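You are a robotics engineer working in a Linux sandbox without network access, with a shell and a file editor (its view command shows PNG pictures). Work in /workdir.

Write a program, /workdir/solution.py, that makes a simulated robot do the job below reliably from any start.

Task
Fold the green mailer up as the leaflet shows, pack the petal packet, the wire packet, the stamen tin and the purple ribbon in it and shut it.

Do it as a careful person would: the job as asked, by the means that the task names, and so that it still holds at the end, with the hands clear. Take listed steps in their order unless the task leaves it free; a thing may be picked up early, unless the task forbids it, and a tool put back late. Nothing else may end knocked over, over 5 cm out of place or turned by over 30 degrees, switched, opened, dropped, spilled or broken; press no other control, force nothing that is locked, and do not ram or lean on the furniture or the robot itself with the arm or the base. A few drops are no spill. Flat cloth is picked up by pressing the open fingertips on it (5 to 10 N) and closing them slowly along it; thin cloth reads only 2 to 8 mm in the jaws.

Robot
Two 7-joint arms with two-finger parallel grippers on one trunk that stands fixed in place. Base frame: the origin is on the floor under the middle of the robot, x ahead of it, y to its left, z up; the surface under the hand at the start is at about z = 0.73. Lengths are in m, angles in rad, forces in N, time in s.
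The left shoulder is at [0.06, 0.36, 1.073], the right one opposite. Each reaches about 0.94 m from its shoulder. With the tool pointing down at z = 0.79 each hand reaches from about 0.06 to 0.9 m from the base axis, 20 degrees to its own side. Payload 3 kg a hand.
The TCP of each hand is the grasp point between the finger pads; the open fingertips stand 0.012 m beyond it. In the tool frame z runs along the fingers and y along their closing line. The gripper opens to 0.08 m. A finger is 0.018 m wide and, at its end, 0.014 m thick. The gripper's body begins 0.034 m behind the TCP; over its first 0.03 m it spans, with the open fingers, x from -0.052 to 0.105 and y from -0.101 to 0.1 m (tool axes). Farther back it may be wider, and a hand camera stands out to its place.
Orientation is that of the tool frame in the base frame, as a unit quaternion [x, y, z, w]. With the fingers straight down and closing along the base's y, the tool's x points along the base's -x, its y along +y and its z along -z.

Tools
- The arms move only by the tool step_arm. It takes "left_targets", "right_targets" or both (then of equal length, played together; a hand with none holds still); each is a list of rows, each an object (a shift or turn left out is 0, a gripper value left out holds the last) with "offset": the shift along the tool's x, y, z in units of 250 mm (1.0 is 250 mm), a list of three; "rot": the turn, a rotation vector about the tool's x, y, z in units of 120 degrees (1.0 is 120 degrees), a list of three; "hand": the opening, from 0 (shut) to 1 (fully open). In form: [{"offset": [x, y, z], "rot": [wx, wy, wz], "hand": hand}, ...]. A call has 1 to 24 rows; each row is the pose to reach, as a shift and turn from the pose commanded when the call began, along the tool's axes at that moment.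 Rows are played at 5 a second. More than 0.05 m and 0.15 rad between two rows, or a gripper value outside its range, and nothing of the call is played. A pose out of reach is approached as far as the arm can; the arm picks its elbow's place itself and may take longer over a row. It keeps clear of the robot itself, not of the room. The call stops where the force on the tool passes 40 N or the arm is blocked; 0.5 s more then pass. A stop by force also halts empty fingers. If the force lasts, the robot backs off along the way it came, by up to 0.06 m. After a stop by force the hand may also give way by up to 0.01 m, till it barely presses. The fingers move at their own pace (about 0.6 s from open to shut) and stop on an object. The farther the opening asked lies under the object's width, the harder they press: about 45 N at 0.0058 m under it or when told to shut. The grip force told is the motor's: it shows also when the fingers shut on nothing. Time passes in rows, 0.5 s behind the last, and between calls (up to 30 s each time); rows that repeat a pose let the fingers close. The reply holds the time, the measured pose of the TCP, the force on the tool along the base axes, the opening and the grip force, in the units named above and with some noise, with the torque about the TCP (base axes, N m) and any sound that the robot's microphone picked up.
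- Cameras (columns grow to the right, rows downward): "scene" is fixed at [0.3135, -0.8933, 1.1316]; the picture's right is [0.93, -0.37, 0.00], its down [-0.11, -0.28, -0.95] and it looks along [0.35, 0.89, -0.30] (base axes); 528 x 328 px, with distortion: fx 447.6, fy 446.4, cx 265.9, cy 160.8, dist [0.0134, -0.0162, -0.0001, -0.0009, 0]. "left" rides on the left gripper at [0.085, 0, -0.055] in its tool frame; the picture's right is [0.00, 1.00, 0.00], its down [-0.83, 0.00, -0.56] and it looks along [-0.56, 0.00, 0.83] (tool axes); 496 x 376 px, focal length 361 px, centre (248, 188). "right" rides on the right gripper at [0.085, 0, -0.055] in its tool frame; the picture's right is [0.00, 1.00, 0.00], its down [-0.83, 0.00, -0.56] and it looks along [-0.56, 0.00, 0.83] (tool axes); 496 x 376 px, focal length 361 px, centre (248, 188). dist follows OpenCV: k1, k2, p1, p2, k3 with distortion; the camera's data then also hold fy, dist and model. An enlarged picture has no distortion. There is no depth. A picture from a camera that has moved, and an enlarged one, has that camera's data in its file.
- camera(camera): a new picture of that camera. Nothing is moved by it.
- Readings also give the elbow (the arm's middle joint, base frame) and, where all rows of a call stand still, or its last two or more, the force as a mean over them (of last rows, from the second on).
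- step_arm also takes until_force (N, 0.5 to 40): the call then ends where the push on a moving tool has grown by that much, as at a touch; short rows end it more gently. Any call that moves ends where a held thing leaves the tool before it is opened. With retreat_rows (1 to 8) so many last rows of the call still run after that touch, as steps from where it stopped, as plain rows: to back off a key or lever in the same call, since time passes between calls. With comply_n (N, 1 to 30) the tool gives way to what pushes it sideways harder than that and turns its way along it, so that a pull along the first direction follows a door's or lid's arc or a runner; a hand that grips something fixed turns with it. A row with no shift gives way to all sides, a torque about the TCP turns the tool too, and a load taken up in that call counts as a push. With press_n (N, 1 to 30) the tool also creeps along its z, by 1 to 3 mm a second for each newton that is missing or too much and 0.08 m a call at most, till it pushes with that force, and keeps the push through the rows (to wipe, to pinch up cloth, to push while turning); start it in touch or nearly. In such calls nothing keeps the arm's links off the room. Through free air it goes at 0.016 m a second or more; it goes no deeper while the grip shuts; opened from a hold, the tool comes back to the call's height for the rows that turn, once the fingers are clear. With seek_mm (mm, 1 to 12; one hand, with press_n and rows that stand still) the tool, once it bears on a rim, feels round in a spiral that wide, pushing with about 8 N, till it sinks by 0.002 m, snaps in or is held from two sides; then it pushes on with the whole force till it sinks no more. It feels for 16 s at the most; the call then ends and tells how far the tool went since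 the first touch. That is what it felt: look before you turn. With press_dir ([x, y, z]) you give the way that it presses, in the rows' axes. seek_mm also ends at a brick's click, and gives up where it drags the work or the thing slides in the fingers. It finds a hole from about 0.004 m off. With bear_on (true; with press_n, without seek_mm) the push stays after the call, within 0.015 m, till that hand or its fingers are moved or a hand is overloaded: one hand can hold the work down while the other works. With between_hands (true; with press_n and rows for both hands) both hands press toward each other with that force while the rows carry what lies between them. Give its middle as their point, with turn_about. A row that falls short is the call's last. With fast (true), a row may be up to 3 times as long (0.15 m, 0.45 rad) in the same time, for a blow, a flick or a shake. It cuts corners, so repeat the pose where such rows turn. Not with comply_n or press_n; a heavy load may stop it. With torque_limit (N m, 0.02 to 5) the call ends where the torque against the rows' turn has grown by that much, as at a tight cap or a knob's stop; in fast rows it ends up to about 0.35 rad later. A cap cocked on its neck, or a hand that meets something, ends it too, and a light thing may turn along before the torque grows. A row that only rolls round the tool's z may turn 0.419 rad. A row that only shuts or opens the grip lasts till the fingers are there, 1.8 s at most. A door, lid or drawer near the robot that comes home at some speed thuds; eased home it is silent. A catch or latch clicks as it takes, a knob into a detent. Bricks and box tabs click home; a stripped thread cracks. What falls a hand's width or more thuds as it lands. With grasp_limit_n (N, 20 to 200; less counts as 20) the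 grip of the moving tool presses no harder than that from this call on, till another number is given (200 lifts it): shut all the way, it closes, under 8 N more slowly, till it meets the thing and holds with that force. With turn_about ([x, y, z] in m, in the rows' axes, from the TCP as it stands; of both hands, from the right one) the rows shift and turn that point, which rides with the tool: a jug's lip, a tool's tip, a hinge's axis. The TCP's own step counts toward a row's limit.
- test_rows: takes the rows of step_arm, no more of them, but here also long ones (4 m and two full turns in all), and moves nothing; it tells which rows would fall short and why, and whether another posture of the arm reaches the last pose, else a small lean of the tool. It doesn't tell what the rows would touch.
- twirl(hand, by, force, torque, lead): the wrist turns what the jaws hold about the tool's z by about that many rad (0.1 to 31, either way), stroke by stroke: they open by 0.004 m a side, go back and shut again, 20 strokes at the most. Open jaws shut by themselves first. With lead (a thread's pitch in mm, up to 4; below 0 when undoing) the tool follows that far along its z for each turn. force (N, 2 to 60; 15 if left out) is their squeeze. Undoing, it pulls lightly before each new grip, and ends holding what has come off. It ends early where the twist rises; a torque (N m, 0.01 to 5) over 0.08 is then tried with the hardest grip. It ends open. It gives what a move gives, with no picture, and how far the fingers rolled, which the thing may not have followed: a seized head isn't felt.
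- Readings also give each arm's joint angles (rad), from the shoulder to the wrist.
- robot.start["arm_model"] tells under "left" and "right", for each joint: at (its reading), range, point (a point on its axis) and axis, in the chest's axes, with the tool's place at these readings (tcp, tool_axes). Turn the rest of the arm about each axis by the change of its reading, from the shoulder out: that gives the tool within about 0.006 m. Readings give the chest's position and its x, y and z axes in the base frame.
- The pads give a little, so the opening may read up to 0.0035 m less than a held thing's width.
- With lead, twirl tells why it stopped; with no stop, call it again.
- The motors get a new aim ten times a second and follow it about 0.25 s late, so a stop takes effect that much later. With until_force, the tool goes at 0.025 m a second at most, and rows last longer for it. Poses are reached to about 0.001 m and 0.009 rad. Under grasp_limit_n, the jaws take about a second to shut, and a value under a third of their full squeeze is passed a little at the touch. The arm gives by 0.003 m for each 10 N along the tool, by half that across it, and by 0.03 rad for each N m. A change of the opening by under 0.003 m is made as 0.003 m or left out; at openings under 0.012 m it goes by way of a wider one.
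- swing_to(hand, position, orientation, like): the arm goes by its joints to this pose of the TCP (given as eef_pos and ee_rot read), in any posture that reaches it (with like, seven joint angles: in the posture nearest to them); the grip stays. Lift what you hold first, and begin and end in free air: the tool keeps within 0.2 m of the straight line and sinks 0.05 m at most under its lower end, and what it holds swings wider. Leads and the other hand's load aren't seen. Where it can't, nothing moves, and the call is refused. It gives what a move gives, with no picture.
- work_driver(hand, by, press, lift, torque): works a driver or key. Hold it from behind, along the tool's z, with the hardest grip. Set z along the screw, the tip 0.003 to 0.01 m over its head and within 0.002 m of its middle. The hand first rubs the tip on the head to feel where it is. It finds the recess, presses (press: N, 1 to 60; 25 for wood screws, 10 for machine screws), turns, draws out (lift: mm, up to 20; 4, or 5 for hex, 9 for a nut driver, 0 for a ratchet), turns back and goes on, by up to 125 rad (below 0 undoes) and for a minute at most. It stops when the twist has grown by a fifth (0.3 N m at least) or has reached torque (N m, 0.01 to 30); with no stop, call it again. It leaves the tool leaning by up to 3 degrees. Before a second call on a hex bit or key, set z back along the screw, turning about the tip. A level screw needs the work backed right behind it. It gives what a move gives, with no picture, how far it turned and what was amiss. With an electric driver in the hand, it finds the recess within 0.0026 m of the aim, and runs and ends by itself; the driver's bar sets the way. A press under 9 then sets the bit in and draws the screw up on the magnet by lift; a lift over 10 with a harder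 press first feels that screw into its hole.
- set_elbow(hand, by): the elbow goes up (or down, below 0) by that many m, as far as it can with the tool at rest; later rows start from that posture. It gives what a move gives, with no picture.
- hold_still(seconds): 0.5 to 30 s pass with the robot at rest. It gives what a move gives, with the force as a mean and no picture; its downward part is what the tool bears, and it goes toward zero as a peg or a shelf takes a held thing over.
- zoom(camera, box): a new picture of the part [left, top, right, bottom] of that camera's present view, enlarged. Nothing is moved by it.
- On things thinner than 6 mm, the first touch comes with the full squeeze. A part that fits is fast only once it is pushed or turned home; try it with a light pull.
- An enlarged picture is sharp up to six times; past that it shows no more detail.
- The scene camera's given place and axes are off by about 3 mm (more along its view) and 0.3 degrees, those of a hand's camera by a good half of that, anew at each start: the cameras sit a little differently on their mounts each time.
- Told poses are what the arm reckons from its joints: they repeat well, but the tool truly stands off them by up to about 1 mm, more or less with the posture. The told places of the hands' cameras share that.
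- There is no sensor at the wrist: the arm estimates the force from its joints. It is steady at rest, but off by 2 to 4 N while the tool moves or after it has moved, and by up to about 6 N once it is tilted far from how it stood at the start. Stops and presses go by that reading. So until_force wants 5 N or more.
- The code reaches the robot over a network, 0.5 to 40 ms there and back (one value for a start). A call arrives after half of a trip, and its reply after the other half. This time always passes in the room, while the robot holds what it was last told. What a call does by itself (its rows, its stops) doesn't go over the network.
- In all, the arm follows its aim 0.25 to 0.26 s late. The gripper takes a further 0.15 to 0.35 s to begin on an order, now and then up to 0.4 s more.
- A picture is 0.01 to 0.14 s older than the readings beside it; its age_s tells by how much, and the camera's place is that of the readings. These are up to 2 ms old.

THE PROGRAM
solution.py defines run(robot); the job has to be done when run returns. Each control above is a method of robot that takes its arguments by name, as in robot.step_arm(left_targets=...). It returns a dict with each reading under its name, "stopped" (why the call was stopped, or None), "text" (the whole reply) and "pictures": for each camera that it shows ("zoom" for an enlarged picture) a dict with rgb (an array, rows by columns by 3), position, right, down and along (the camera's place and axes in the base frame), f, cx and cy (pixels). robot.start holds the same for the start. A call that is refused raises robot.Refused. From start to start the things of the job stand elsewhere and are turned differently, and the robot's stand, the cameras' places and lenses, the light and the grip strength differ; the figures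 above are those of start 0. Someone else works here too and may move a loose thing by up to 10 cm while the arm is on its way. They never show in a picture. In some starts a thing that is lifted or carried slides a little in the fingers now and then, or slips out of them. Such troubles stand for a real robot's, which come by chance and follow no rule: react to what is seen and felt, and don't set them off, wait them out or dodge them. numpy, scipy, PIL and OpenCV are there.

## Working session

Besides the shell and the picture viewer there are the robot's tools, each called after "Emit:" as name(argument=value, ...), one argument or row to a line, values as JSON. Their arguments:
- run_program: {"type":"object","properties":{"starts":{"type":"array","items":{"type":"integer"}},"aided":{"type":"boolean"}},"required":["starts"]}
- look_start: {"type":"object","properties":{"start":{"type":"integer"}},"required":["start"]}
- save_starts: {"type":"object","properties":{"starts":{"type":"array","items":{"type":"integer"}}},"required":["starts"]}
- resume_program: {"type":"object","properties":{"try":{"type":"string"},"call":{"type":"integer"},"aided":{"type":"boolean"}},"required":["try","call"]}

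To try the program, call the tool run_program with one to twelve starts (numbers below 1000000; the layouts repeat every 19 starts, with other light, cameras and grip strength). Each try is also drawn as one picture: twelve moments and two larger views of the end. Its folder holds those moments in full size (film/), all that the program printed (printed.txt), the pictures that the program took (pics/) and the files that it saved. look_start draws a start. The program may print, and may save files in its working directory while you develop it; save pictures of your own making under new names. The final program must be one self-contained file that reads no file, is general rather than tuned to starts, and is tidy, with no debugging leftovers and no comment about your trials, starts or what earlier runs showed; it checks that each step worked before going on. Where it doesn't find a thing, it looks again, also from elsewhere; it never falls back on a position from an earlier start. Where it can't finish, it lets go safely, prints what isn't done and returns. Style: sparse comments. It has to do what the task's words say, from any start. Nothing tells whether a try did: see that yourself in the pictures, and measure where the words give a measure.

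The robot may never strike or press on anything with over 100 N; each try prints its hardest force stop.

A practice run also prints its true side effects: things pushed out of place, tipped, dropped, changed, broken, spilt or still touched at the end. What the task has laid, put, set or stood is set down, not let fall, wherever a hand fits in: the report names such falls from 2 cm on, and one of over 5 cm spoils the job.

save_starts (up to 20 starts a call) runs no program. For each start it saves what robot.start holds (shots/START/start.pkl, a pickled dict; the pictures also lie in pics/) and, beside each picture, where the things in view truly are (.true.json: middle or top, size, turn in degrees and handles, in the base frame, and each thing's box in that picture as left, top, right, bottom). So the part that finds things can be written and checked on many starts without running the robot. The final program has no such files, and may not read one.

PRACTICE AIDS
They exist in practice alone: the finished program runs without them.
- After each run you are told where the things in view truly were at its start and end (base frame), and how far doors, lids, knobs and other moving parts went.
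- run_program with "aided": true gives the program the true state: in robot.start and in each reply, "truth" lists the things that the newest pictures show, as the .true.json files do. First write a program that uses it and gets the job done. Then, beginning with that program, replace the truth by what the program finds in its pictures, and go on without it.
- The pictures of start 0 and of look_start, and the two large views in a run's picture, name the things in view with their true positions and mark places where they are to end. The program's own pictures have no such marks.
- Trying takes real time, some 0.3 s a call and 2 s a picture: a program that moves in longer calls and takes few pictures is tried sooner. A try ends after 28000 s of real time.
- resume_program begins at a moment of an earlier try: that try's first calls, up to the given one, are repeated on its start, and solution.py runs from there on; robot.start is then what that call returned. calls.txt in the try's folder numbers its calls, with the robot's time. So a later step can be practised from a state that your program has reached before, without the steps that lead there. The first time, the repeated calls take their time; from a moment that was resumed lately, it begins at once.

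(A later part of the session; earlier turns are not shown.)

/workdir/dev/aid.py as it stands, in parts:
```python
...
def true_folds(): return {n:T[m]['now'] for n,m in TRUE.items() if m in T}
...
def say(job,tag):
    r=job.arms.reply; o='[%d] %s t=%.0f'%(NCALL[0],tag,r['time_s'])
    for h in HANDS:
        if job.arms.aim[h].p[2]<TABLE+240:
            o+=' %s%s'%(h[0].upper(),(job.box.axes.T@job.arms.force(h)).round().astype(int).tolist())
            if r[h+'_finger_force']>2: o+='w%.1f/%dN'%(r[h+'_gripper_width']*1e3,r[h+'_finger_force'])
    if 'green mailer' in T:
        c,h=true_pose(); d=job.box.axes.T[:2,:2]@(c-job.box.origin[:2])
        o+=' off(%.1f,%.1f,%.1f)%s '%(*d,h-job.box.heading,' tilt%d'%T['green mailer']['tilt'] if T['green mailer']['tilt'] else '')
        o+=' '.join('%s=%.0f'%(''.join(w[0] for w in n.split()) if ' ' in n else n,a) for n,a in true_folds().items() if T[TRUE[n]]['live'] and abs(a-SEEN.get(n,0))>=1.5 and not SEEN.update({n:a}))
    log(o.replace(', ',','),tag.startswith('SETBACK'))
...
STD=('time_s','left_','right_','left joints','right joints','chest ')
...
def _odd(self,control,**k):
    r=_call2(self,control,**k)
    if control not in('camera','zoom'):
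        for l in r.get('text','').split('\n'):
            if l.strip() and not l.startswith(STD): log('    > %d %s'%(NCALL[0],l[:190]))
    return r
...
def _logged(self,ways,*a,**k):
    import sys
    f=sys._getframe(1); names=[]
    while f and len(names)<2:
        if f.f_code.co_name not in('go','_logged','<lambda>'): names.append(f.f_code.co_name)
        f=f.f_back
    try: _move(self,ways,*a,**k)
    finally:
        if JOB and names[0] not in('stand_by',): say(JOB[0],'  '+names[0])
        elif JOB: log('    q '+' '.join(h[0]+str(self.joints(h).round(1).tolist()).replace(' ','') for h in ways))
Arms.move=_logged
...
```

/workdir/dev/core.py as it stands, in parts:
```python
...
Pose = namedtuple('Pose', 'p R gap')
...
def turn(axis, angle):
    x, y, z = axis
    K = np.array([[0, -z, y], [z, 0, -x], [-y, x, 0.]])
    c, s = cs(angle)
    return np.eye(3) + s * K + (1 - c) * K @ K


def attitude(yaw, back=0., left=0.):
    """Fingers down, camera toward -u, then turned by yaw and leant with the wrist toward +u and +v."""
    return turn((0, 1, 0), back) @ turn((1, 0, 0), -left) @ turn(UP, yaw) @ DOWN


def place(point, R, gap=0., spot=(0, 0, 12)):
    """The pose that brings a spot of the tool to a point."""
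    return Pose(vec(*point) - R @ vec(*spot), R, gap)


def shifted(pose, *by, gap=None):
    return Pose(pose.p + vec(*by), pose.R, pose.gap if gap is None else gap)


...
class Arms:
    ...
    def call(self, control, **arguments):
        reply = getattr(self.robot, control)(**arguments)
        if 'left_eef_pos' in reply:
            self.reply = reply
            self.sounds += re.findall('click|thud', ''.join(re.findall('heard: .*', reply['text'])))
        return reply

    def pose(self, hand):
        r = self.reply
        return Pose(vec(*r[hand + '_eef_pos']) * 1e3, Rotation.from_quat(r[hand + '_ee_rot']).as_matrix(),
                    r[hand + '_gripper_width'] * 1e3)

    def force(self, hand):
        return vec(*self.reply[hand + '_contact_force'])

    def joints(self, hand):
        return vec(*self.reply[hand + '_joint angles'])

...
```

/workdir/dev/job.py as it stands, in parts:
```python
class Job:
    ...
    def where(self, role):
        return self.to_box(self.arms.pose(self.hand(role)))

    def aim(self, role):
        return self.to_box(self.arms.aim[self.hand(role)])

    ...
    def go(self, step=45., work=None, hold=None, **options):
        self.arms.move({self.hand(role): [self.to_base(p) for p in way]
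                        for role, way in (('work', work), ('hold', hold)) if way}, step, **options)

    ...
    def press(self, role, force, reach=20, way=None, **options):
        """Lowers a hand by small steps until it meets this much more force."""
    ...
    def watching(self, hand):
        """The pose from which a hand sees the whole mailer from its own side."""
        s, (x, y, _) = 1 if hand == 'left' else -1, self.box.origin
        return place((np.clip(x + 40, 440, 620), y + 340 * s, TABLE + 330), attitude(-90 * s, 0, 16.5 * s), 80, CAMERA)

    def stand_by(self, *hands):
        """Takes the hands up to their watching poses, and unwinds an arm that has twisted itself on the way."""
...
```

Emit:
run_program(
  starts=[3,6,10,11],
  aided=true,
)

```text
start 3: the program ran to its end; ended at 282 s after 144 calls; force stops 0; side effects: parcel front is still touched; parcel right side is still touched; parcel right inner is still touched; parcel right roll is still touched; picture: runs/066_start3/film.png
truly, at the start (base frame, m): green mailer middle [0.59, -0.29, 0.731], turned -105.0 degrees; petal packet middle [0.742, 0.116, 0.745], turned -96.0 degrees; green mailer inside top [0.594, -0.291, 0.733], turned -105.0 degrees; wire packet middle [0.657, 0.125, 0.744], turned -96.0 degrees; stamen tin middle [0.755, 0.256, 0.745], turned 174.0 degrees; purple ribbon middle [0.671, 0.264, 0.745], turned -6.0 degrees; green mailer front wall middle [0.507, -0.268, 0.731], turned to 0.0 degrees (shut 90.0, open 0.0); green mailer left outer wall middle [0.621, -0.169, 0.731], turned to -0.0 degrees (shut 90.0, open 0.0); green mailer left front ear middle [0.538, -0.155, 0.731], turned to -0.0 degrees (shut 90.0, open 0.0); green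 mailer back wall middle [0.673, -0.311, 0.731], turned to -0.0 degrees (shut 90.0, open 0.0); green mailer left wall top middle [0.63, -0.137, 0.731], turned to 0.0 degrees (shut 90.0, open 0.0); green mailer left back ear middle [0.701, -0.198, 0.731], turned to 0.0 degrees (shut 90.0, open 0.0); green mailer right outer wall middle [0.558, -0.411, 0.731], turned to -0.0 degrees (shut 90.0, open 0.0); green mailer right front ear middle [0.479, -0.382, 0.731], turned to -0.0 degrees (shut 90.0, open 0.0); green mailer left inner wall middle [0.638, -0.107, 0.731], turned to 0.0 degrees (shut 90.0, open 0.0); green mailer right back ear middle [0.642, -0.425, 0.731], turned to 0.0 degrees (shut 90.0, open 0.0)
truly, at the end (base frame, m): green mailer middle [0.537, -0.22, 0.731], turned -90.0 degrees; petal packet middle [0.742, 0.116, 0.745], turned -96.0 degrees; green mailer inside top [0.541, -0.22, 0.733], turned -90.0 degrees; wire packet middle [0.657, 0.125, 0.744], turned -96.0 degrees; stamen tin middle [0.755, 0.256, 0.745], turned 174.0 degrees; purple ribbon middle [0.671, 0.264, 0.745], turned -6.0 degrees; green mailer right outer wall middle [0.536, -0.316, 0.761], turned to 89.9 degrees (shut 90.0, open 0.0); green mailer right inner wall middle [0.536, -0.309, 0.763], turned to 109.1 degrees (shut 90.0, open 0.0); green mailer right front ear middle [0.504, -0.312, 0.76], turned to 89.5 degrees (shut 90.0, open 0.0); green mailer right wall top middle [0.536, -0.313, 0.791], turned to 69.5 degrees (shut 90.0, open 0.0); green mailer right back ear middle [0.57, -0.313, 0.761], turned to 89.5 degrees (shut 90.0, open 0.0); green mailer front wall middle [0.479, -0.22, 0.76], turned to 88.0 degrees (shut 90.0, open 0.0); green mailer left front ear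 middle [0.48, -0.102, 0.759], turned to -0.4 degrees (shut 90.0, open 0.0); green mailer left outer wall middle [0.537, -0.095, 0.732], turned to 0.7 degrees (shut 90.0, open 0.0); green mailer right lid wing middle [0.601, -0.326, 0.845], turned to 0.2 degrees (shut 90.0, open 0.0); green mailer back wall middle [0.596, -0.22, 0.761], turned to 84.9 degrees (shut 90.0, open 0.0)
truly, parts that move: green mailer front wall turns from 90 (shut) to 0 (open) degrees: 0 at the start, -3.2 to 141.5 on the way, 88 at the end; green mailer left outer wall turns from 90 (shut) to 0 (open) degrees: -0 at the start, -0 to 2.4 on the way, 0.7 at the end; green mailer left front ear turns from 90 (shut) to 0 (open) degrees: -0 at the start, -14 to -0 on the way, -0.4 at the end; green mailer back wall turns from 90 (shut) to 0 (open) degrees: -0 at the start, -0 to 159.2 on the way, 84.9 at the end; green mailer left wall top turns from 90 (shut) to 0 (open) degrees: 0 at the start, -0.5 to 3.1 on the way, 1.3 at the end; green mailer left back ear turns from 90 (shut) to 0 (open) degrees: 0 at the start, -68.4 to 0.3 on the way, -36.6 at the end; green mailer right outer wall turns from 90 (shut) to 0 (open) degrees: -0 at the start, -0 to 90.1 on the way, 89.9 at the end; green mailer right front ear turns from 90 (shut) to 0 (open) degrees: -0 at the start, -14 to 146.5 on the way, 89.5 at the end
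[141] SETBACK the tabs did not click t=282 L[-1,-2,4]w2.9/43N R[4,2,20] off(-0.7,0.0,-0.3)

start 6: the program ran to its end; ended at 231 s after 117 calls; force stops 1, the hardest at 40 N; side effects: parcel front is still touched; parcel right back ear is still touched; picture: runs/066_start6/film.png
truly, at the start (base frame, m): green mailer middle [0.364, -0.179, 0.731], turned -81.0 degrees; petal packet middle [0.659, 0.26, 0.745], turned -79.0 degrees; green mailer inside top [0.368, -0.178, 0.733], turned -81.0 degrees; wire packet middle [0.576, 0.243, 0.744], turned -79.0 degrees; stamen tin middle [0.631, 0.398, 0.745], turned -169.0 degrees; purple ribbon middle [0.548, 0.381, 0.745], turned 11.0 degrees; parts board middle [0.608, 0.311, 0.733], turned -169.0 degrees; green mailer left back ear middle [0.428, -0.049, 0.731], turned to 0.0 degrees (shut 90.0, open 0.0); green mailer left outer wall middle [0.344, -0.056, 0.731], turned to -0.0 degrees (shut 90.0, open 0.0); green mailer left wall top middle [0.338, -0.024, 0.731], turned to 0.0 degrees (shut 90.0, open 0.0); green mailer left inner wall middle [0.333, 0.008, 0.731], turned to 0.0 degrees (shut 90.0, open 0.0); green mailer left lid wing middle [0.515, -0.046, 0.731], turned to 0.0 degrees (shut 90.0, open 0.0); green mailer back wall middle [0.449, -0.165, 0.731], turned to -0.0 degrees (shut 90.0, open 0.0); green mailer left front ear middle [0.262, -0.077, 0.731], turned to -0.0 degrees (shut 90.0, open 0.0); green mailer lid middle [0.531, -0.151, 0.731], turned to -0.0 degrees (shut 90.0, open 0.0); green mailer front wall middle [0.28, -0.193, 0.731], turned to 0.0 degrees (shut 90.0, open 0.0)
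truly, at the end (base frame, m): green mailer middle [0.511, -0.219, 0.731], turned -90.0 degrees; petal packet middle [0.659, 0.26, 0.745], turned -79.0 degrees; green mailer inside top [0.515, -0.219, 0.733], turned -90.0 degrees; wire packet middle [0.576, 0.243, 0.744], turned -79.0 degrees; stamen tin middle [0.631, 0.398, 0.745], turned -169.0 degrees; purple ribbon middle [0.548, 0.381, 0.745], turned 11.0 degrees; green mailer right outer wall middle [0.511, -0.344, 0.732], turned to 0.0 degrees (shut 90.0, open 0.0); green mailer right wall top middle [0.511, -0.376, 0.732], turned to 0.4 degrees (shut 90.0, open 0.0); green mailer right back ear middle [0.552, -0.292, 0.759], turned to 140.9 degrees (shut 90.0, open 0.0); green mailer left front ear middle [0.45, -0.102, 0.759], turned to -6.4 degrees (shut 90.0, open 0.0); green mailer front wall middle [0.453, -0.219, 0.76], turned to 88.1 degrees (shut 90.0, open 0.0); green mailer right inner wall middle [0.512, -0.408, 0.732], turned to 0.0 degrees (shut 90.0, open 0.0); green mailer right front ear middle [0.451, -0.336, 0.759], turned to -6.4 degrees (shut 90.0, open 0.0); green mailer right lid wing middle [0.568, -0.324, 0.845], turned to 0.1 degrees (shut 90.0, open 0.0); green mailer left outer wall middle [0.51, -0.094, 0.732], turned to 0.2 degrees (shut 90.0, open 0.0); green mailer left wall top middle [0.51, -0.061, 0.732], turned to -0.4 degrees (shut 90.0, open 0.0)
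truly, parts that move: green mailer left back ear turns from 90 (shut) to 0 (open) degrees: 0 at the start, -75.1 to 0.3 on the way, -42.4 at the end; green mailer left outer wall turns from 90 (shut) to 0 (open) degrees: -0 at the start, -0 to 0.4 on the way, 0.2 at the end; green mailer left wall top turns from 90 (shut) to 0 (open) degrees: 0 at the start, -0.5 to 0 on the way, -0.4 at the end; green mailer left inner wall turns from 90 (shut) to 0 (open) degrees: 0 at the start, -0.1 to 0.5 on the way, 0.4 at the end; green mailer left lid wing turns from 90 (shut) to 0 (open) degrees: 0 at the start, 0 to 0.1 on the way, 0.1 at the end; green mailer back wall turns from 90 (shut) to 0 (open) degrees: -0 at the start, -0 to 161.3 on the way, 91.4 at the end; green mailer left front ear turns from 90 (shut) to 0 (open) degrees: -0 at the start, -19.6 to -0 on the way, -6.4 at the end; green mailer lid turns from 90 (shut) to 0 (open) degrees: -0 at the start, -5.8 to 1.5 on the way, 0 at the end
[19] SETBACK in pinch a hand was stopped: stopped in row 16 (left hand): the force on the tool passed its limit at 40 N (the reading t=30 L[-2,0,2] off(7.4,-0.1,-0.3) 
[114] SETBACK the right hand fell short t=231 L[0,-1,5]w3.0/31N R[-1,-3,0] off(-1.4,1.4,0.2)

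start 10: the program ran to its end; ended at 111 s after 62 calls; force stops 1, the hardest at 40 N; side effects: parcel is still touched; parcel right side is still touched; picture: runs/066_start10/film.png
truly, at the start (base frame, m): green mailer middle [0.482, -0.216, 0.731], turned -56.0 degrees; petal packet middle [0.577, 0.074, 0.745], turned 171.0 degrees; green mailer inside top [0.485, -0.214, 0.733], turned -56.0 degrees; wire packet middle [0.59, 0.158, 0.744], turned 171.0 degrees; stamen tin middle [0.716, 0.052, 0.745], turned 81.0 degrees; purple ribbon middle [0.729, 0.136, 0.745], turned -99.0 degrees; green mailer right outer wall middle [0.551, -0.32, 0.731], turned to -0.0 degrees (shut 90.0, open 0.0); parts board middle [0.643, 0.104, 0.733], turned 81.0 degrees; green mailer right front ear middle [0.477, -0.36, 0.731], turned to -0.0 degrees (shut 90.0, open 0.0); green mailer right wall top middle [0.569, -0.347, 0.731], turned to 0.0 degrees (shut 90.0, open 0.0); green mailer right inner wall middle [0.587, -0.373, 0.731], turned to 0.0 degrees (shut 90.0, open 0.0); green mailer front wall middle [0.411, -0.263, 0.731], turned to 0.0 degrees (shut 90.0, open 0.0); green mailer right back ear middle [0.617, -0.267, 0.731], turned to 0.0 degrees (shut 90.0, open 0.0); green mailer back wall middle [0.553, -0.168, 0.731], turned to -0.0 degrees (shut 90.0, open 0.0); green mailer left lid wing middle [0.565, -0.033, 0.731], turned to 0.0 degrees (shut 90.0, open 0.0); green mailer right lid wing middle [0.682, -0.209, 0.731], turned to 0.0 degrees (shut 90.0, open 0.0)
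truly, at the end (base frame, m): green mailer middle [0.497, -0.202, 0.731], turned -59.0 degrees; petal packet middle [0.577, 0.074, 0.745], turned 171.0 degrees; green mailer inside top [0.501, -0.2, 0.733], turned -59.0 degrees; wire packet middle [0.59, 0.158, 0.744], turned 171.0 degrees; stamen tin middle [0.716, 0.052, 0.745], turned 81.0 degrees; purple ribbon middle [0.729, 0.136, 0.745], turned -99.0 degrees; green mailer right outer wall middle [0.562, -0.309, 0.731], turned to 0.0 degrees (shut 90.0, open 0.0); green mailer back wall middle [0.57, -0.157, 0.731], turned to 0.0 degrees (shut 90.0, open 0.0); green mailer right back ear middle [0.63, -0.258, 0.732], turned to 0.3 degrees (shut 90.0, open 0.0); green mailer right wall top middle [0.579, -0.336, 0.731], turned to 0.0 degrees (shut 90.0, open 0.0); green mailer front wall middle [0.438, -0.238, 0.757], turned to 64.5 degrees (shut 90.0, open 0.0); green mailer right front ear middle [0.5, -0.338, 0.756], turned to 0.0 degrees (shut 90.0, open 0.0); green mailer left front ear middle [0.378, -0.137, 0.756], turned to 0.0 degrees (shut 90.0, open 0.0); green mailer right inner wall middle [0.596, -0.363, 0.732], turned to -0.0 degrees (shut 90.0, open 0.0); green mailer right lid wing middle [0.698, -0.203, 0.732], turned to 0.0 degrees (shut 90.0, open 0.0); green mailer lid middle [0.642, -0.114, 0.732], turned to 0.0 degrees (shut 90.0, open 0.0)
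truly, parts that move: green mailer right outer wall turns from 90 (shut) to 0 (open) degrees: -0 at the start, -0 to 0.3 on the way, 0 at the end; green mailer right front ear turns from 90 (shut) to 0 (open) degrees: -0 at the start, -0 to -0 on the way, 0 at the end; green mailer right wall top turns from 90 (shut) to 0 (open) degrees: 0 at the start, -0.1 to 0 on the way, 0 at the end; green mailer right inner wall turns from 90 (shut) to 0 (open) degrees: 0 at the start, 0 to 0 on the way, -0 at the end; green mailer front wall turns from 90 (shut) to 0 (open) degrees: 0 at the start, 0 to 112.9 on the way, 64.5 at the end; green mailer right back ear turns from 90 (shut) to 0 (open) degrees: 0 at the start, 0 to 0.3 on the way, 0.3 at the end; green mailer back wall turns from 90 (shut) to 0 (open) degrees: -0 at the start, -0 to -0 on the way, 0 at the end; green mailer left lid wing turns from 90 (shut) to 0 (open) degrees: 0 at the start, 0 to 0 on the way, 0 at the end
[19] SETBACK in pinch a hand was stopped: stopped in row 15 (left hand): the force on the tool passed its limit at 40 N (the reading t=30 L[0,0,3] off(6.8,-0.7,-0.1) 
[59] SETBACK the left hand fell short t=111 L[0,1,1] R[1,0,19] off(1.4,0.7,-1.1)

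start 11: the program ran to its end; ended at 62 s after 39 calls; force stops 3, the hardest at 40 N; side effects: none; picture: runs/066_start11/film.png
truly, at the start (base frame, m): green mailer middle [0.581, -0.259, 0.731], turned -125.0 degrees; petal packet middle [0.578, 0.128, 0.745], turned -105.0 degrees; green mailer inside top [0.584, -0.261, 0.733], turned -125.0 degrees; wire packet middle [0.496, 0.149, 0.744], turned -105.0 degrees; stamen tin middle [0.613, 0.263, 0.745], turned 165.0 degrees; purple ribbon middle [0.531, 0.285, 0.745], turned -15.0 degrees; green mailer front wall middle [0.511, -0.21, 0.731], turned to 0.0 degrees (shut 90.0, open 0.0); green mailer left outer wall middle [0.652, -0.156, 0.731], turned to -0.0 degrees (shut 90.0, open 0.0); green mailer left front ear middle [0.579, -0.114, 0.731], turned to -0.0 degrees (shut 90.0, open 0.0); green mailer back wall middle [0.651, -0.308, 0.731], turned to -0.0 degrees (shut 90.0, open 0.0); green mailer left wall top middle [0.671, -0.13, 0.731], turned to 0.0 degrees (shut 90.0, open 0.0); green mailer left back ear middle [0.717, -0.211, 0.731], turned to 0.0 degrees (shut 90.0, open 0.0); green mailer right outer wall middle [0.509, -0.361, 0.731], turned to -0.0 degrees (shut 90.0, open 0.0); green mailer right front ear middle [0.445, -0.307, 0.731], turned to -0.0 degrees (shut 90.0, open 0.0); green mailer left inner wall middle [0.689, -0.103, 0.731], turned to 0.0 degrees (shut 90.0, open 0.0); parts board middle [0.554, 0.196, 0.733], turned 165.0 degrees
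truly, at the end (base frame, m): green mailer middle [0.593, -0.266, 0.731], turned -124.0 degrees; petal packet middle [0.578, 0.128, 0.745], turned -105.0 degrees; green mailer inside top [0.596, -0.268, 0.733], turned -124.0 degrees; wire packet middle [0.496, 0.149, 0.744], turned -105.0 degrees; stamen tin middle [0.613, 0.263, 0.745], turned 165.0 degrees; purple ribbon middle [0.531, 0.285, 0.745], turned -15.0 degrees; green mailer right outer wall middle [0.524, -0.37, 0.732], turned to 0.0 degrees (shut 90.0, open 0.0); green mailer left front ear middle [0.588, -0.122, 0.738], turned to -0.0 degrees (shut 90.0, open 0.0); green mailer right back ear middle [0.598, -0.411, 0.732], turned to 0.1 degrees (shut 90.0, open 0.0); green mailer back wall middle [0.664, -0.314, 0.732], turned to 0.1 degrees (shut 90.0, open 0.0); green mailer right wall top middle [0.506, -0.397, 0.732], turned to 0.1 degrees (shut 90.0, open 0.0); green mailer front wall middle [0.523, -0.22, 0.738], turned to 14.0 degrees (shut 90.0, open 0.0); green mailer right front ear middle [0.459, -0.318, 0.738], turned to 0.0 degrees (shut 90.0, open 0.0); green mailer right inner wall middle [0.488, -0.424, 0.732], turned to -0.0 degrees (shut 90.0, open 0.0); green mailer left outer wall middle [0.662, -0.162, 0.732], turned to 0.3 degrees (shut 90.0, open 0.0); green mailer lid middle [0.734, -0.36, 0.732], turned to -0.1 degrees (shut 90.0, open 0.0)
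truly, parts that move: green mailer front wall turns from 90 (shut) to 0 (open) degrees: 0 at the start, 0 to 33.1 on the way, 14 at the end; green mailer left outer wall turns from 90 (shut) to 0 (open) degrees: -0 at the start, -0 to 0.3 on the way, 0.3 at the end; green mailer left front ear turns from 90 (shut) to 0 (open) degrees: -0 at the start, -0 to -0 on the way, -0 at the end; green mailer back wall turns from 90 (shut) to 0 (open) degrees: -0 at the start, -0 to 0.1 on the way, 0.1 at the end; green mailer left wall top turns from 90 (shut) to 0 (open) degrees: 0 at the start, 0 to 0 on the way, -0 at the end; green mailer left back ear turns from 90 (shut) to 0 (open) degrees: 0 at the start, 0 to 0 on the way, 0 at the end; green mailer right outer wall turns from 90 (shut) to 0 (open) degrees: -0 at the start, -0 to 0.8 on the way, 0 at the end; green mailer right front ear turns from 90 (shut) to 0 (open) degrees: -0 at the start, -0 to -0 on the way, 0 at the end
[17] SETBACK in pinch a hand was stopped: stopped in row 1 (right hand): the force on the tool passed its limit at 40 N (the reading t=21 R[4,0,-1] off(5.9,-0.0,0.6) 
[30] SETBACK in pinch a hand was stopped: stopped in row 2 (right hand): the force on the tool passed its limit at 40 N (the reading t=51 R[3,-1,0] off(8.2,0.5,0.9) 
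[36] SETBACK a hand was stopped: stopped in row 2 (right hand): the force on the tool passed its limit at 40 N (the reading t=62 L[1,-1,0] R[1,0,-1] off(0.0,-0.0,0.0)
```

```bash
cd /workdir; f(){ grep -v 'stops so far' runs/$1/log.txt | sed -n "$2" | cut -c1-${3:-175}; }; f 066_start3 '/^\[76\]/,$p' | grep -v '==' | cut -c1-150; echo; f 066_start6 '/overfold_back/,$p' 260| grep -v '== '|tail -24
```

```text
[76]   press t=144 L[0,-2,8] off(-0.6,0.2,-0.5) 
[77]   press t=145 L[1,-3,15] off(-0.6,0.2,-0.5) 
[78]   press t=145 L[0,-2,17] off(-0.6,0.2,-0.5) 
[79]   overfold_back t=150 L[0,-2,17] R[1,0,1]w0.0/33N off(-0.5,0.2,-0.4) 
[81]   overfold_back t=156 L[0,-2,17] R[7,-3,18]w0.0/33N off(-2.3,0.2,-1.0) back=141 lbe=-7 rbe=-7
[83]   overfold_back t=159 L[0,-2,17] R[4,-2,16]w0.0/33N off(-2.2,0.4,-0.9) back=147 lbe=-22 rbe=-22
[85]   overfold_back t=162 L[0,-2,17] R[4,-2,16]w0.0/33N off(-2.3,0.3,-1.0) back=149 lbe=-29 rbe=-29
[87]   overfold_back t=165 L[0,-2,17] R[3,-2,18]w0.0/33N off(-2.3,0.3,-1.0) back=152 lbe=-39 rbe=-39
[89]   overfold_back t=167 L[0,-2,17] R[2,0,14]w0.0/33N off(-2.3,0.3,-1.0) front=77 back=156 lid=-1 lbe=-54 rbe=-54
[90] dwelt t=178 L[0,-2,17] R[1,0,11]w0.0/33N off(-2.2,0.2,-0.9) front=69 back=159 lid=-4 lbe=-68 rbe=-68
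[91]   overfold_back t=183 L[-1,-1,17] off(-2.3,0.3,-0.9) back=97 lid=1 lbe=-38
[92]   let_up t=184 L[1,0,-1] off(-2.5,0.5,-0.9) 
    q l[0.5,0.2,0.1,1.9,0.3,0.9,-1.2] r[-0.3,0.1,-0.0,2.1,0.3,1.1,-2.1]
[96]   grip_front t=190 L[0,0,0] off(-0.4,-0.4,0.1) 
[97]   grip_front t=192 L[-1,0,3]w2.9/44N off(-0.1,0.3,-0.1) front=85 back=93
[98]   shift_box t=196 L[-2,1,3]w2.9/44N off(-0.7,0.3,-0.3) back=91
[99]   shift t=197 L[0,-1,2]w2.9/43N off(0.1,0.1,-0.2) front=88
    q r[-0.3,0.0,-0.0,2.1,0.3,1.1,-2.0]
[103]   fold_back_ear t=201 L[-1,1,3]w2.9/43N R[1,-3,4]w0.0/34N off(-0.5,0.4,-0.3) 
[105]   fold_back_ear t=208 L[1,0,3]w2.9/44N R[1,-2,2] off(0.9,1.5,0.7) back=86 rbe=158
[107]   fold_back_ear t=217 L[0,0,4]w2.9/43N R[1,0,1] off(-0.6,0.3,0.0) back=81 rbe=91
    q r[0.1,0.0,-0.4,2.1,0.3,1.1,-2.0]
[111]   fold_front_ear t=224 L[0,2,4]w2.9/43N R[0,0,0] off(-0.2,0.4,-0.0) 
[112]   fold_front_ear t=228 L[0,1,4]w2.9/43N R[1,-1,0] off(-0.7,0.3,-0.1) rfe=146
[114]   fold_front_ear t=236 L[1,0,3]w2.9/44N R[1,0,-1] off(-0.6,0.6,0.0) rfe=85
    q r[0.2,0.0,-0.5,2.1,0.3,1.1,-2.0]
[118]   raise_side t=243 L[0,0,3]w2.9/44N R[0,1,2]w0.0/30N off(-0.3,0.4,0.0) 
[119]   raise_side t=245 L[0,0,-1]w2.9/44N R[0,1,1]w0.0/29N off(-0.2,2.6,-0.5) tilt11 front=82 lbe=-37 lo=2 lt=3 li=3
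[120]   raise_side t=246 L[0,0,-1]w2.9/43N R[0,1,1]w0.0/29N off(0.7,3.9,-0.4) tilt11 ro=3
[121]   raise_side t=248 L[-1,4,2]w2.9/44N R[-1,-1,1]w0.0/30N off(0.4,1.0,0.0) front=88 lo=1 lt=1 ro=27 rt=9 ri=8
[122]   raise_side t=251 L[0,2,2]w2.9/44N R[0,-1,2]w0.0/30N off(0.5,1.0,0.0) rfe=89 ro=84 rt=7 ri=6
[123]   lock_side t=253 L[1,1,0]w2.9/44N R[-1,0,3] off(0.7,0.9,0.1) ro=90 rt=45 ri=12
[124]   lock_side t=254 L[1,2,1]w2.9/43N R[0,0,2] off(0.4,0.7,0.1) ro=87 rt=77
[125]   lock_side t=255 L[0,2,2]w2.9/43N R[0,1,4] off(0.4,0.7,0.0) ro=89 rt=83 ri=33
[126]   lock_side t=256 L[0,2,2]w2.9/44N R[-1,2,1] off(0.2,0.4,-0.1) back=83 rbe=89 ri=66
[127]   seat_tabs t=258 L[0,1,4]w2.9/43N R[1,0,0] off(0.4,1.1,0.1) ri=59
[128]   seat_tabs t=259 L[0,0,4]w2.9/43N R[1,1,1] off(-0.0,0.8,-0.1) ri=63
[129]   seat_tabs t=260 L[0,1,4]w2.9/43N R[0,0,2] off(0.4,1.5,0.0) back=85 rt=86 ri=69
[130]   seat_tabs t=262 L[0,0,3]w2.9/44N R[0,2,2] off(0.2,0.7,-0.1) rt=88 ri=75
[131]   seat_tabs t=263 L[1,1,3]w2.9/44N R[1,3,5]w14.2/6N off(0.4,0.8,0.0) rt=74 ri=97
[132]   seat_tabs t=264 L[0,-1,4]w2.9/43N R[-1,3,7]w9.1/19N off(0.4,0.7,0.0) rt=70 ri=110
[133]   seat_tabs t=270 L[0,-1,4]w2.9/43N R[-4,3,11]w9.1/19N off(0.4,0.7,0.1) 
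[134]   seat_tabs t=271 L[0,0,4]w2.9/43N R[0,2,-1] off(0.1,0.4,-0.1) 
[135]   press t=273 L[-1,-1,5]w2.9/44N R[3,1,3] off(-0.7,0.0,-0.3) 
[136]   press t=274 L[-1,-1,4]w2.9/44N R[5,1,20] off(-0.7,0.0,-0.3) 
[141] SETBACK the tabs did not click t=282 L[-1,-2,4]w2.9/43N R[4,2,20] off(-0.7,0.0,-0.3) 

[88]   overfold_back t=174 L[0,-4,19] R[0,0,1]w0.0/24N off(-0.3,1.0,-0.3) 
[90]   overfold_back t=180 L[0,-4,18] R[12,-2,25]w0.0/24N off(-2.1,1.3,-0.8) back=143 lid=2 lbe=-10 rbe=-10
[92]   overfold_back t=183 L[0,-4,19] R[7,-1,20]w0.0/24N off(-2.2,1.2,-0.8) back=149 lbe=-29 rbe=-29
[94]   overfold_back t=185 L[0,-4,19] R[5,-2,18]w0.0/24N off(-2.1,1.2,-0.8) back=153 lbe=-44 rbe=-44
[96]   overfold_back t=188 L[0,-4,19] R[4,-1,15]w0.0/24N off(-2.1,1.3,-0.8) front=74 back=158 lid=-4 lbe=-61 rbe=-61
[98]   overfold_back t=191 L[0,-4,19] R[6,0,16]w0.0/24N off(-2.2,1.2,-0.9) front=67 back=161 lid=-5 lbe=-71 rbe=-71
[99] dwelt t=201 L[0,-4,19] R[5,0,14]w0.0/24N off(-2.4,1.2,-0.8) lbe=-75 rbe=-75
[100]   overfold_back t=206 L[0,-3,18] off(-2.2,1.3,-0.8) back=99 lid=0 lbe=-43
[101]   let_up t=207 L[0,-1,-1] off(-1.8,1.5,-0.6) 
    q l[1.1,-0.2,-0.5,2.4,0.2,0.7,-1.1] r[0.9,-0.9,-1.1,2.5,-0.6,1.2,-1.4]
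[105]   grip_front t=214 L[-1,-1,0] off(0.3,-0.5,0.4) 
[106]   grip_front t=215 L[0,-1,2]w3.0/31N off(-2.5,0.6,-0.2) front=85 back=96
[107]   shift_box t=220 L[-3,-2,6]w3.0/32N off(-2.7,-0.5,-0.3) 
[108]   shift t=220 L[-1,-2,5]w3.0/32N off(-2.4,0.1,-0.2) front=88 back=94
    q r[1.3,-0.8,-1.4,2.2,-0.5,1.1,-1.4]
[112]   fold_back_ear t=224 L[-3,0,7]w3.0/32N R[4,-2,4]w0.0/25N off(-2.4,0.5,-0.2) back=91
    > 114 right hand out of reach, approached as far as the arm can: row 7 (row 7: the arm would meet the other arm; short by 0.005 m and 0.017 rad)
[114]   fold_back_ear t=231 L[0,-1,5]w3.0/31N R[-1,-3,0] off(-1.4,1.4,0.2) rbe=141
[114] SETBACK the right hand fell short t=231 L[0,-1,5]w3.0/31N R[-1,-3,0] off(-1.4,1.4,0.2) 
```

```bash
cd /workdir; f(){ grep -v 'stops so far' runs/$1/log.txt | sed -n "$2" | cut -c1-${3:-175}; }; f 066_start11 '/^\[11\]/,$p' 330; echo; f 066_start10 '/^\[16\]/,/^\[20\]/p' 330;  f 066_start10 '/^\[5[5-9]\]/,$p' 330|tail -8
```

```text
[11]   pinch_up_front t=13 R[0,0,-2] off(-0.1,0.0,0.0) 
[12]   press t=14 R[0,0,-2] off(-0.1,0.0,0.0) 
[13]   press t=15 R[0,-1,0] off(-0.1,0.0,0.0) 
[14]   press t=16 R[0,-1,4] off(-0.1,0.0,0.0) 
[15]   pinch_up_front t=18 R[1,-1,-2] off(1.7,-0.0,0.2) 
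[16]   pinch_up_front t=20 R[0,-3,27] off(1.7,-0.0,0.2) 
    > 17 stopped in row 1 (right hand): the force on the tool passed its limit at 40 N (the readings are from after the stop); the commanded pose is now the measured one
[17]   pinch_up_front t=21 R[4,0,-1] off(5.9,-0.0,0.6) 
[17] SETBACK in pinch a hand was stopped: stopped in row 1 (right hand): the force on the tool passed its limit at 40 N (the reading t=21 R[4,0,-1] off(5.9,-0.0,0.6) 
    q l[0.1,0.4,0.5,1.8,0.1,0.9,-1.1] r[-0.2,0.2,-0.2,1.9,0.3,1.1,-2.1]
[21]   pinch_up_front t=28 R[2,0,-1] off(0.0,-0.0,0.0) 
[22]   press t=29 R[2,0,-1] off(0.0,-0.0,0.0) 
[23]   press t=30 R[4,-2,3] off(0.0,-0.0,0.0) 
[24]   press t=31 R[3,1,6] off(0.0,-0.0,0.0) 
[25]   pinch_up_front t=33 R[2,0,1] off(2.6,0.4,0.2) 
[26]   pinch_up_front t=36 R[1,-1,31] off(2.6,0.4,0.2) 
[27]   pinch_up_front t=41 R[0,-1,30]w62.7/13N off(2.6,0.3,0.2) 
[28]   pinch_up_front t=46 R[-6,2,31]w56.7/11N off(2.7,0.4,0.2) front=33
    > 30 stopped in row 2 (right hand): the force on the tool passed its limit at 40 N (the readings are from after the stop); the commanded pose is now the measured one
[30]   pinch_up_front t=51 R[3,-1,0] off(8.2,0.5,0.9) front=14
[30] SETBACK in pinch a hand was stopped: stopped in row 2 (right hand): the force on the tool passed its limit at 40 N (the reading t=51 R[3,-1,0] off(8.2,0.5,0.9) 
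    q l[0.1,0.4,0.5,1.8,0.1,0.9,-1.1] r[-0.6,0.2,0.3,1.9,0.2,1.1,-2.0]
[33] == pinch t=54 off(0.0,0.0,0.0) 
[34]   overfold_front t=57 L[0,0,2] off(0.1,-0.0,0.0) 
[35]   pin t=61 L[1,0,3] R[1,-1,0] off(0.0,-0.1,0.0) 
    > 36 stopped in row 2 (right hand): the force on the tool passed its limit at 40 N (the readings are from after the stop); the commanded pose is now the measured one
[36]   pin t=62 L[1,-1,0] R[1,0,-1] off(0.0,-0.0,0.0) 
[36] SETBACK a hand was stopped: stopped in row 2 (right hand): the force on the tool passed its limit at 40 N (the reading t=62 L[1,-1,0] R[1,0,-1] off(0.0,-0.0,0.0) 

[16]   pinch_up_front t=18 L[0,-1,0] off(2.7,-0.1,0.0) 
[17]   pinch_up_front t=21 L[0,-1,20] off(2.7,-0.1,0.0) 
[18]   pinch_up_front t=26 L[-2,0,21]w62.7/10N off(2.5,-0.3,-0.1) 
    > 19 stopped in row 15 (left hand): the force on the tool passed its limit at 40 N (the readings are from after the stop); the commanded pose is now the measured one
[19]   pinch_up_front t=30 L[0,0,3] off(6.8,-0.7,-0.1) 
[19] SETBACK in pinch a hand was stopped: stopped in row 15 (left hand): the force on the tool passed its limit at 40 N (the reading t=30 L[0,0,3] off(6.8,-0.7,-0.1) 
    q l[-0.1,0.1,0.7,2.2,0.3,0.8,-1.2] r[0.1,-0.1,-0.4,2.3,0.3,1.0,-2.0]
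[23]   pinch_up_front t=36 L[0,1,1] off(0.1,-0.0,-0.0) 
[24]   press t=37 L[1,0,2] off(0.1,-0.0,-0.0) 
[25]   press t=38 L[0,-1,2] off(0.1,-0.0,-0.0) 
[26]   press t=38 L[0,-3,5] off(0.0,-0.1,0.0) 
[27]   press t=39 L[0,-2,7] off(0.1,-0.0,-0.0) 
[28]   pinch_up_front t=41 L[0,-1,2] off(4.1,-0.8,-0.0) 
[29]   pinch_up_front t=44 L[0,3,25] off(4.2,-0.9,-0.0) 
[30]   pinch_up_front t=49 L[-1,0,24]w62.9/12N off(3.6,-0.7,0.0) 
[31]   pinch_up_front t=54 L[-3,-3,21] off(2.7,-0.7,-0.2) front=10
[33]   pinch_up_front t=60 L[0,-1,2] off(3.5,1.5,-0.5) 
    q l[-0.7,0.2,1.3,2.2,0.1,0.8,-1.0] r[0.1,-0.1,-0.4,2.3,0.3,1.0,-2.0]
[38]   pinch_up_front t=68 L[0,-1,0] off(0.1,0.0,0.0) 
[39]   press t=69 L[1,-2,1] off(0.1,0.0,0.0) 
[40]   press t=70 L[2,0,2] off(0.1,0.0,0.0) 
[41]   press t=70 L[2,0,5] off(0.1,0.0,0.0) 
[42]   pinch_up_front t=73 L[0,-1,2] off(3.3,-0.3,-0.1) 
[43]   pinch_up_front t=75 L[0,0,24] off(3.3,-0.3,-0.1) 
[44]   pinch_up_front t=77 L[0,1,24]w62.0/10N off(3.3,-0.3,-0.1) 
[45]   pinch_up_front t=81 L[-4,-3,22]w57.0/9N off(3.3,-0.4,-0.1) front=46
[47]   pinch_up_front t=88 L[-1,0,2] off(8.8,1.7,-0.7) front=23
    q l[-0.2,0.1,0.7,2.2,0.3,0.8,-1.2] r[0.1,-0.1,-0.4,2.3,0.3,1.0,-2.0]
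[50] == pinch t=91 off(0.0,0.0,0.0) 
[51]   overfold_front t=94 L[0,0,1] off(0.1,-0.1,0.0) 
[52]   pin t=96 L[0,0,2] R[-2,0,2] off(0.1,-0.1,-0.0) 
[53]   pin t=97 L[0,-1,1] R[0,1,1] off(0.0,-0.1,-0.0) 
[54]   press t=98 L[0,-1,1] R[0,0,12] off(-0.2,0.3,-0.2) 
[55]   press t=99 L[0,-1,1] R[0,0,19] off(-0.2,0.3,-0.2) 
[56]   overfold_front t=100 L[-1,1,2] R[0,1,20] off(-0.2,0.3,-0.2) 
    > 57 left hand out of reach, approached as far as the arm can: row 13 (row 13: the arm would meet the other arm; short by 0.004 m and 0.0 rad)
[57]   overfold_front t=104 L[-4,0,0] R[1,1,19] off(1.3,0.6,-0.9) front=112
[59]   overfold_front t=111 L[0,1,1] R[1,0,19] off(1.4,0.7,-1.1) front=64
[59] SETBACK the left hand fell short t=111 L[0,1,1] R[1,0,19] off(1.4,0.7,-1.1) 
[55]   press t=99 L[0,-1,1] R[0,0,19] off(-0.2,0.3,-0.2) 
[56]   overfold_front t=100 L[-1,1,2] R[0,1,20] off(-0.2,0.3,-0.2) 
    > 57 left hand out of reach, approached as far as the arm can: row 13 (row 13: the arm would meet the other arm; short by 0.004 m and 0.0 rad)
[57]   overfold_front t=104 L[-4,0,0] R[1,1,19] off(1.3,0.6,-0.9) front=112
[59]   overfold_front t=111 L[0,1,1] R[1,0,19] off(1.4,0.7,-1.1) front=64
[59] SETBACK the left hand fell short t=111 L[0,1,1] R[1,0,19] off(1.4,0.7,-1.1) 
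```

```bash
cd /workdir; python3 - <<'EOF'
p='/workdir/dev/aid.py'; s=open(p).read()
s=s.replace("""            if r[h+'_finger_force']>2:""","""            e=job.arms.pose(h).p-job.arms.aim[h].p; a=np.degrees(Rotation.from_matrix(job.arms.pose(h).R@job.arms.aim[h].R.T).magnitude())
            if np.linalg.norm(job.arms.force(h))<5 and (np.linalg.norm(e)>1.5 or a>.7): o+='e(%.1f,%.1f,%.1f|%.1f)'%(*e,a)
            if r[h+'_finger_force']>2:""")
s=s.replace("""h[0]+str(self.joints(h).round(1).tolist()).replace(' ','') for h in ways))""","""h[0]+str(self.joints(h).round(1).tolist()).replace(' ','')+'e(%.1f,%.1f,%.1f|%.2f)'%(*(self.pose(h).p-self.aim[h].p),np.degrees(Rotation.from_matrix(self.pose(h).R@self.aim[h].R.T).magnitude())) for h in ways))""")
s=s.replace("if l.strip() and not l.startswith(STD):","if l.strip() and not l.startswith(STD+('stops so far',)):")
open(p,'w').write(s)
EOF
cat > /tmp/x.py <<'EOF'
VERBOSE=True
def fine(j):
    f=true_folds(); s=j.side
    print('     o%.1f t%.1f i%.1f sum%.1f back%.1f w%.1f'%(f[s+' outer'],f[s+' top'],f[s+' inner'],f[s+' outer']+f[s+' top']+f[s+' inner'],f['back'],j.where('work').gap),j.arms.sounds)
def s1(self):
    self.side='right'
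    def closed_to(gap):
        return place((-8, -98 + max(gap, 10) / 2, 22 + .15 * gap), attitude(0), gap)
    self.go(work=[closed_to(38)], slips=True)
    for g in (30,22,16,12):
        self.go(work=[closed_to(g)], slips=True); fine(self)
    self.press('work', 16, slips=True); fine(self)
    a=self.aim('work'); piv=a.p-34*a.R[:,2]
    for ang in (1,2,3,4,5,6):
        X=turn((1,0,0),-ang)
        self.go(work=[Pose(piv+X@(a.p-piv),X@a.R,a.gap)], slips=True); fine(self)
        if self.arms.sounds: break
    self.go(work=[shifted(a,0,0,8)], slips=True)
    self.go(work=[shifted(a,0,0,8,gap=30)], slips=True)
    self.go(work=[shifted(a,0,0,80,gap=30)], slips=True); fine(self)
    self.stand_by('right')
    P=self.watching('right')
    for k in range(2):
        r=self.arms.call('swing_to',hand='right',position=(P.p/1e3).tolist(),orientation=Rotation.from_matrix(P.R).as_quat().tolist(),like=[-.4,0,0,2.2,.3,1.1,-2.1]); print([l for l in r['text'].split('\n') if not l.startswith(STD)],r['time_s'])
        print((self.arms.pose('right').p-P.p).round(2), np.degrees(Rotation.from_matrix(self.arms.pose('right').R@P.R.T).as_rotvec()).round(2))
        self.stand_by('right')
    print(self.arms.reply['right_ee_rot'],self.arms.reply['right_eef_pos'])
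EOF
dev/b s1 /tmp/x.py
```

```text
(no output)
```

Emit:
resume_program(
  try="066_start3",
  call=126,
  aided=true,
)

```text
start 3: the program ran to its end; ended at 290 s after 21 calls; force stops 0; side effects: parcel front is still touched; picture: runs/067_start3/film.png
truly, at the start (base frame, m): green mailer middle [0.59, -0.29, 0.731], turned -105.0 degrees; petal packet middle [0.742, 0.116, 0.745], turned -96.0 degrees; green mailer inside top [0.594, -0.291, 0.733], turned -105.0 degrees; wire packet middle [0.657, 0.125, 0.744], turned -96.0 degrees; stamen tin middle [0.755, 0.256, 0.745], turned 174.0 degrees; purple ribbon middle [0.671, 0.264, 0.745], turned -6.0 degrees; green mailer front wall middle [0.507, -0.268, 0.731], turned to 0.0 degrees (shut 90.0, open 0.0); green mailer left outer wall middle [0.621, -0.169, 0.731], turned to -0.0 degrees (shut 90.0, open 0.0); green mailer left front ear middle [0.538, -0.155, 0.731], turned to -0.0 degrees (shut 90.0, open 0.0); green mailer back wall middle [0.673, -0.311, 0.731], turned to -0.0 degrees (shut 90.0, open 0.0); green mailer left wall top middle [0.63, -0.137, 0.731], turned to 0.0 degrees (shut 90.0, open 0.0); green mailer left back ear middle [0.701, -0.198, 0.731], turned to 0.0 degrees (shut 90.0, open 0.0); green mailer right outer wall middle [0.558, -0.411, 0.731], turned to -0.0 degrees (shut 90.0, open 0.0); green mailer right front ear middle [0.479, -0.382, 0.731], turned to -0.0 degrees (shut 90.0, open 0.0); green mailer left inner wall middle [0.638, -0.107, 0.731], turned to 0.0 degrees (shut 90.0, open 0.0); green mailer right back ear middle [0.642, -0.425, 0.731], turned to 0.0 degrees (shut 90.0, open 0.0)
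truly, at the end (base frame, m): green mailer middle [0.538, -0.219, 0.732], turned -90.0 degrees; petal packet middle [0.742, 0.116, 0.745], turned -96.0 degrees; green mailer inside top [0.542, -0.219, 0.733], turned -90.0 degrees; wire packet middle [0.657, 0.125, 0.744], turned -96.0 degrees; stamen tin middle [0.755, 0.256, 0.745], turned 174.0 degrees; purple ribbon middle [0.671, 0.264, 0.745], turned -6.0 degrees; green mailer front wall middle [0.48, -0.219, 0.76], turned to 88.1 degrees (shut 90.0, open 0.0); green mailer left front ear middle [0.481, -0.101, 0.759], turned to -0.4 degrees (shut 90.0, open 0.0); green mailer left outer wall middle [0.538, -0.094, 0.732], turned to 0.7 degrees (shut 90.0, open 0.0); green mailer left wall top middle [0.538, -0.062, 0.732], turned to 1.2 degrees (shut 90.0, open 0.0); green mailer back wall middle [0.595, -0.219, 0.761], turned to 88.3 degrees (shut 90.0, open 0.0); green mailer left back ear middle [0.61, -0.106, 0.759], turned to -35.0 degrees (shut 90.0, open 0.0); green mailer left lid wing middle [0.597, -0.113, 0.845], turned to 0.2 degrees (shut 90.0, open 0.0); green mailer lid middle [0.596, -0.219, 0.845], turned to 1.4 degrees (shut 90.0, open 0.0); green mailer left inner wall middle [0.538, -0.03, 0.734], turned to 1.2 degrees (shut 90.0, open 0.0); green mailer right inner wall middle [0.537, -0.308, 0.762], turned to 94.3 degrees (shut 90.0, open 0.0)
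truly, parts that move: green mailer front wall turns from 90 (shut) to 0 (open) degrees: 0 at the start, -3.2 to 141.5 on the way, 88.1 at the end; green mailer left outer wall turns from 90 (shut) to 0 (open) degrees: -0 at the start, -0 to 2.4 on the way, 0.7 at the end; green mailer left front ear turns from 90 (shut) to 0 (open) degrees: -0 at the start, -14 to -0 on the way, -0.4 at the end; green mailer back wall turns from 90 (shut) to 0 (open) degrees: -0 at the start, -0 to 159.2 on the way, 88.3 at the end; green mailer left wall top turns from 90 (shut) to 0 (open) degrees: 0 at the start, -0.5 to 3.1 on the way, 1.2 at the end; green mailer left back ear turns from 90 (shut) to 0 (open) degrees: 0 at the start, -68.4 to 0.3 on the way, -35 at the end; green mailer right outer wall turns from 90 (shut) to 0 (open) degrees: -0 at the start, -0 to 90.1 on the way, 89.5 at the end; green mailer right front ear turns from 90 (shut) to 0 (open) degrees: -0 at the start, -14 to 146.5 on the way, 89.3 at the end
[2]   s1 t=258 L[0,1,3]w2.9/44N R[1,0,0]w36.0/2N off(-0.2,0.4,-0.0) front=88 back=83 rbe=90 ro=89 rt=82 ri=60
[3]   s1 t=259 L[0,2,4]w2.9/43N R[1,2,2] off(-0.2,0.2,-0.1) rt=84 ri=65
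     o88.2 t84.4 i64.9 sum237.5 back83.6 w30.6 []
[4]   s1 t=260 L[0,1,4]w2.9/44N R[0,2,0] off(-0.1,-0.1,-0.0) rt=89 ri=72
     o88.7 t88.7 i71.7 sum249.1 back83.9 w22.6 []
[5]   s1 t=262 L[1,-1,2]w2.9/43N R[-2,2,4]w16.8/11N off(-0.3,-0.3,-0.0) rt=81 ri=87
     o89.0 t80.9 i86.9 sum256.8 back84.1 w16.8 []
    > 6 stopped in row 1 (right hand): the held thing left the tool; the commanded pose is now the measured one
[7]   s1 t=264 L[0,2,1]w2.9/43N R[1,0,0] off(0.7,0.9,-0.0) rt=75 ri=104
     o89.7 t74.6 i104.5 sum268.8 back84.2 w12.5 []
[8]   press t=265 L[0,2,0]w2.9/44N R[0,1,0] off(0.7,0.9,-0.0) 
    > 9 heard: click, click
[9]   press t=266 L[0,1,0]w2.9/43N R[1,1,7] off(0.7,0.9,0.0) back=85 rt=81 ri=98
[10]   press t=267 L[1,1,0]w2.9/44N R[1,1,14] off(0.7,0.9,-0.0) back=88 rt=85 ri=94
     o89.7 t84.9 i94.4 sum269.0 back88.2 w12.5 ['click', 'click']
[11]   s1 t=268 L[1,1,0]w2.9/44N R[2,0,11] off(0.6,0.8,0.1) 
     o90.0 t85.0 i94.3 sum269.3 back88.2 w12.5 ['click', 'click']
[12]   s1 t=269 L[0,1,1]w2.9/43N R[0,0,0] off(0.7,0.9,0.0) 
[13]   s1 t=270 L[0,1,0]w2.9/44N R[0,1,0] off(0.4,0.8,0.1) 
[14]   s1 t=271 L[0,1,0]w2.9/43N R[0,0,0] off(0.6,0.9,0.1) 
     o89.5 t85.0 i94.2 sum268.7 back88.2 w30.4 ['click', 'click']
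    q r[1.4,-0.5,-1.6,2.1,-0.3,1.1,-1.6]e(-1.0,0.5,-0.3|0.41)
[] 278.1
[-0.45 -0.45 -0.01] [-0.08 -0.02  0.16]
    q r[-0.1,0.0,-0.1,2.1,0.3,1.1,-2.0]e(-0.4,-0.2,0.2|0.18)
[] 286.0
[0.15 0.05 0.19] [-0.24 -0.18  0.14]
    q r[-0.1,0.0,-0.2,2.1,0.3,1.1,-2.0]e(-0.6,-0.0,-0.9|0.52)
[0.7, -0.699, -0.103, -0.102] [0.5779, -0.4628, 1.0316]
[21] == s1 t=290 L[0,0,0]w2.9/44N off(0.2,0.7,-0.0) lbe=-35
```

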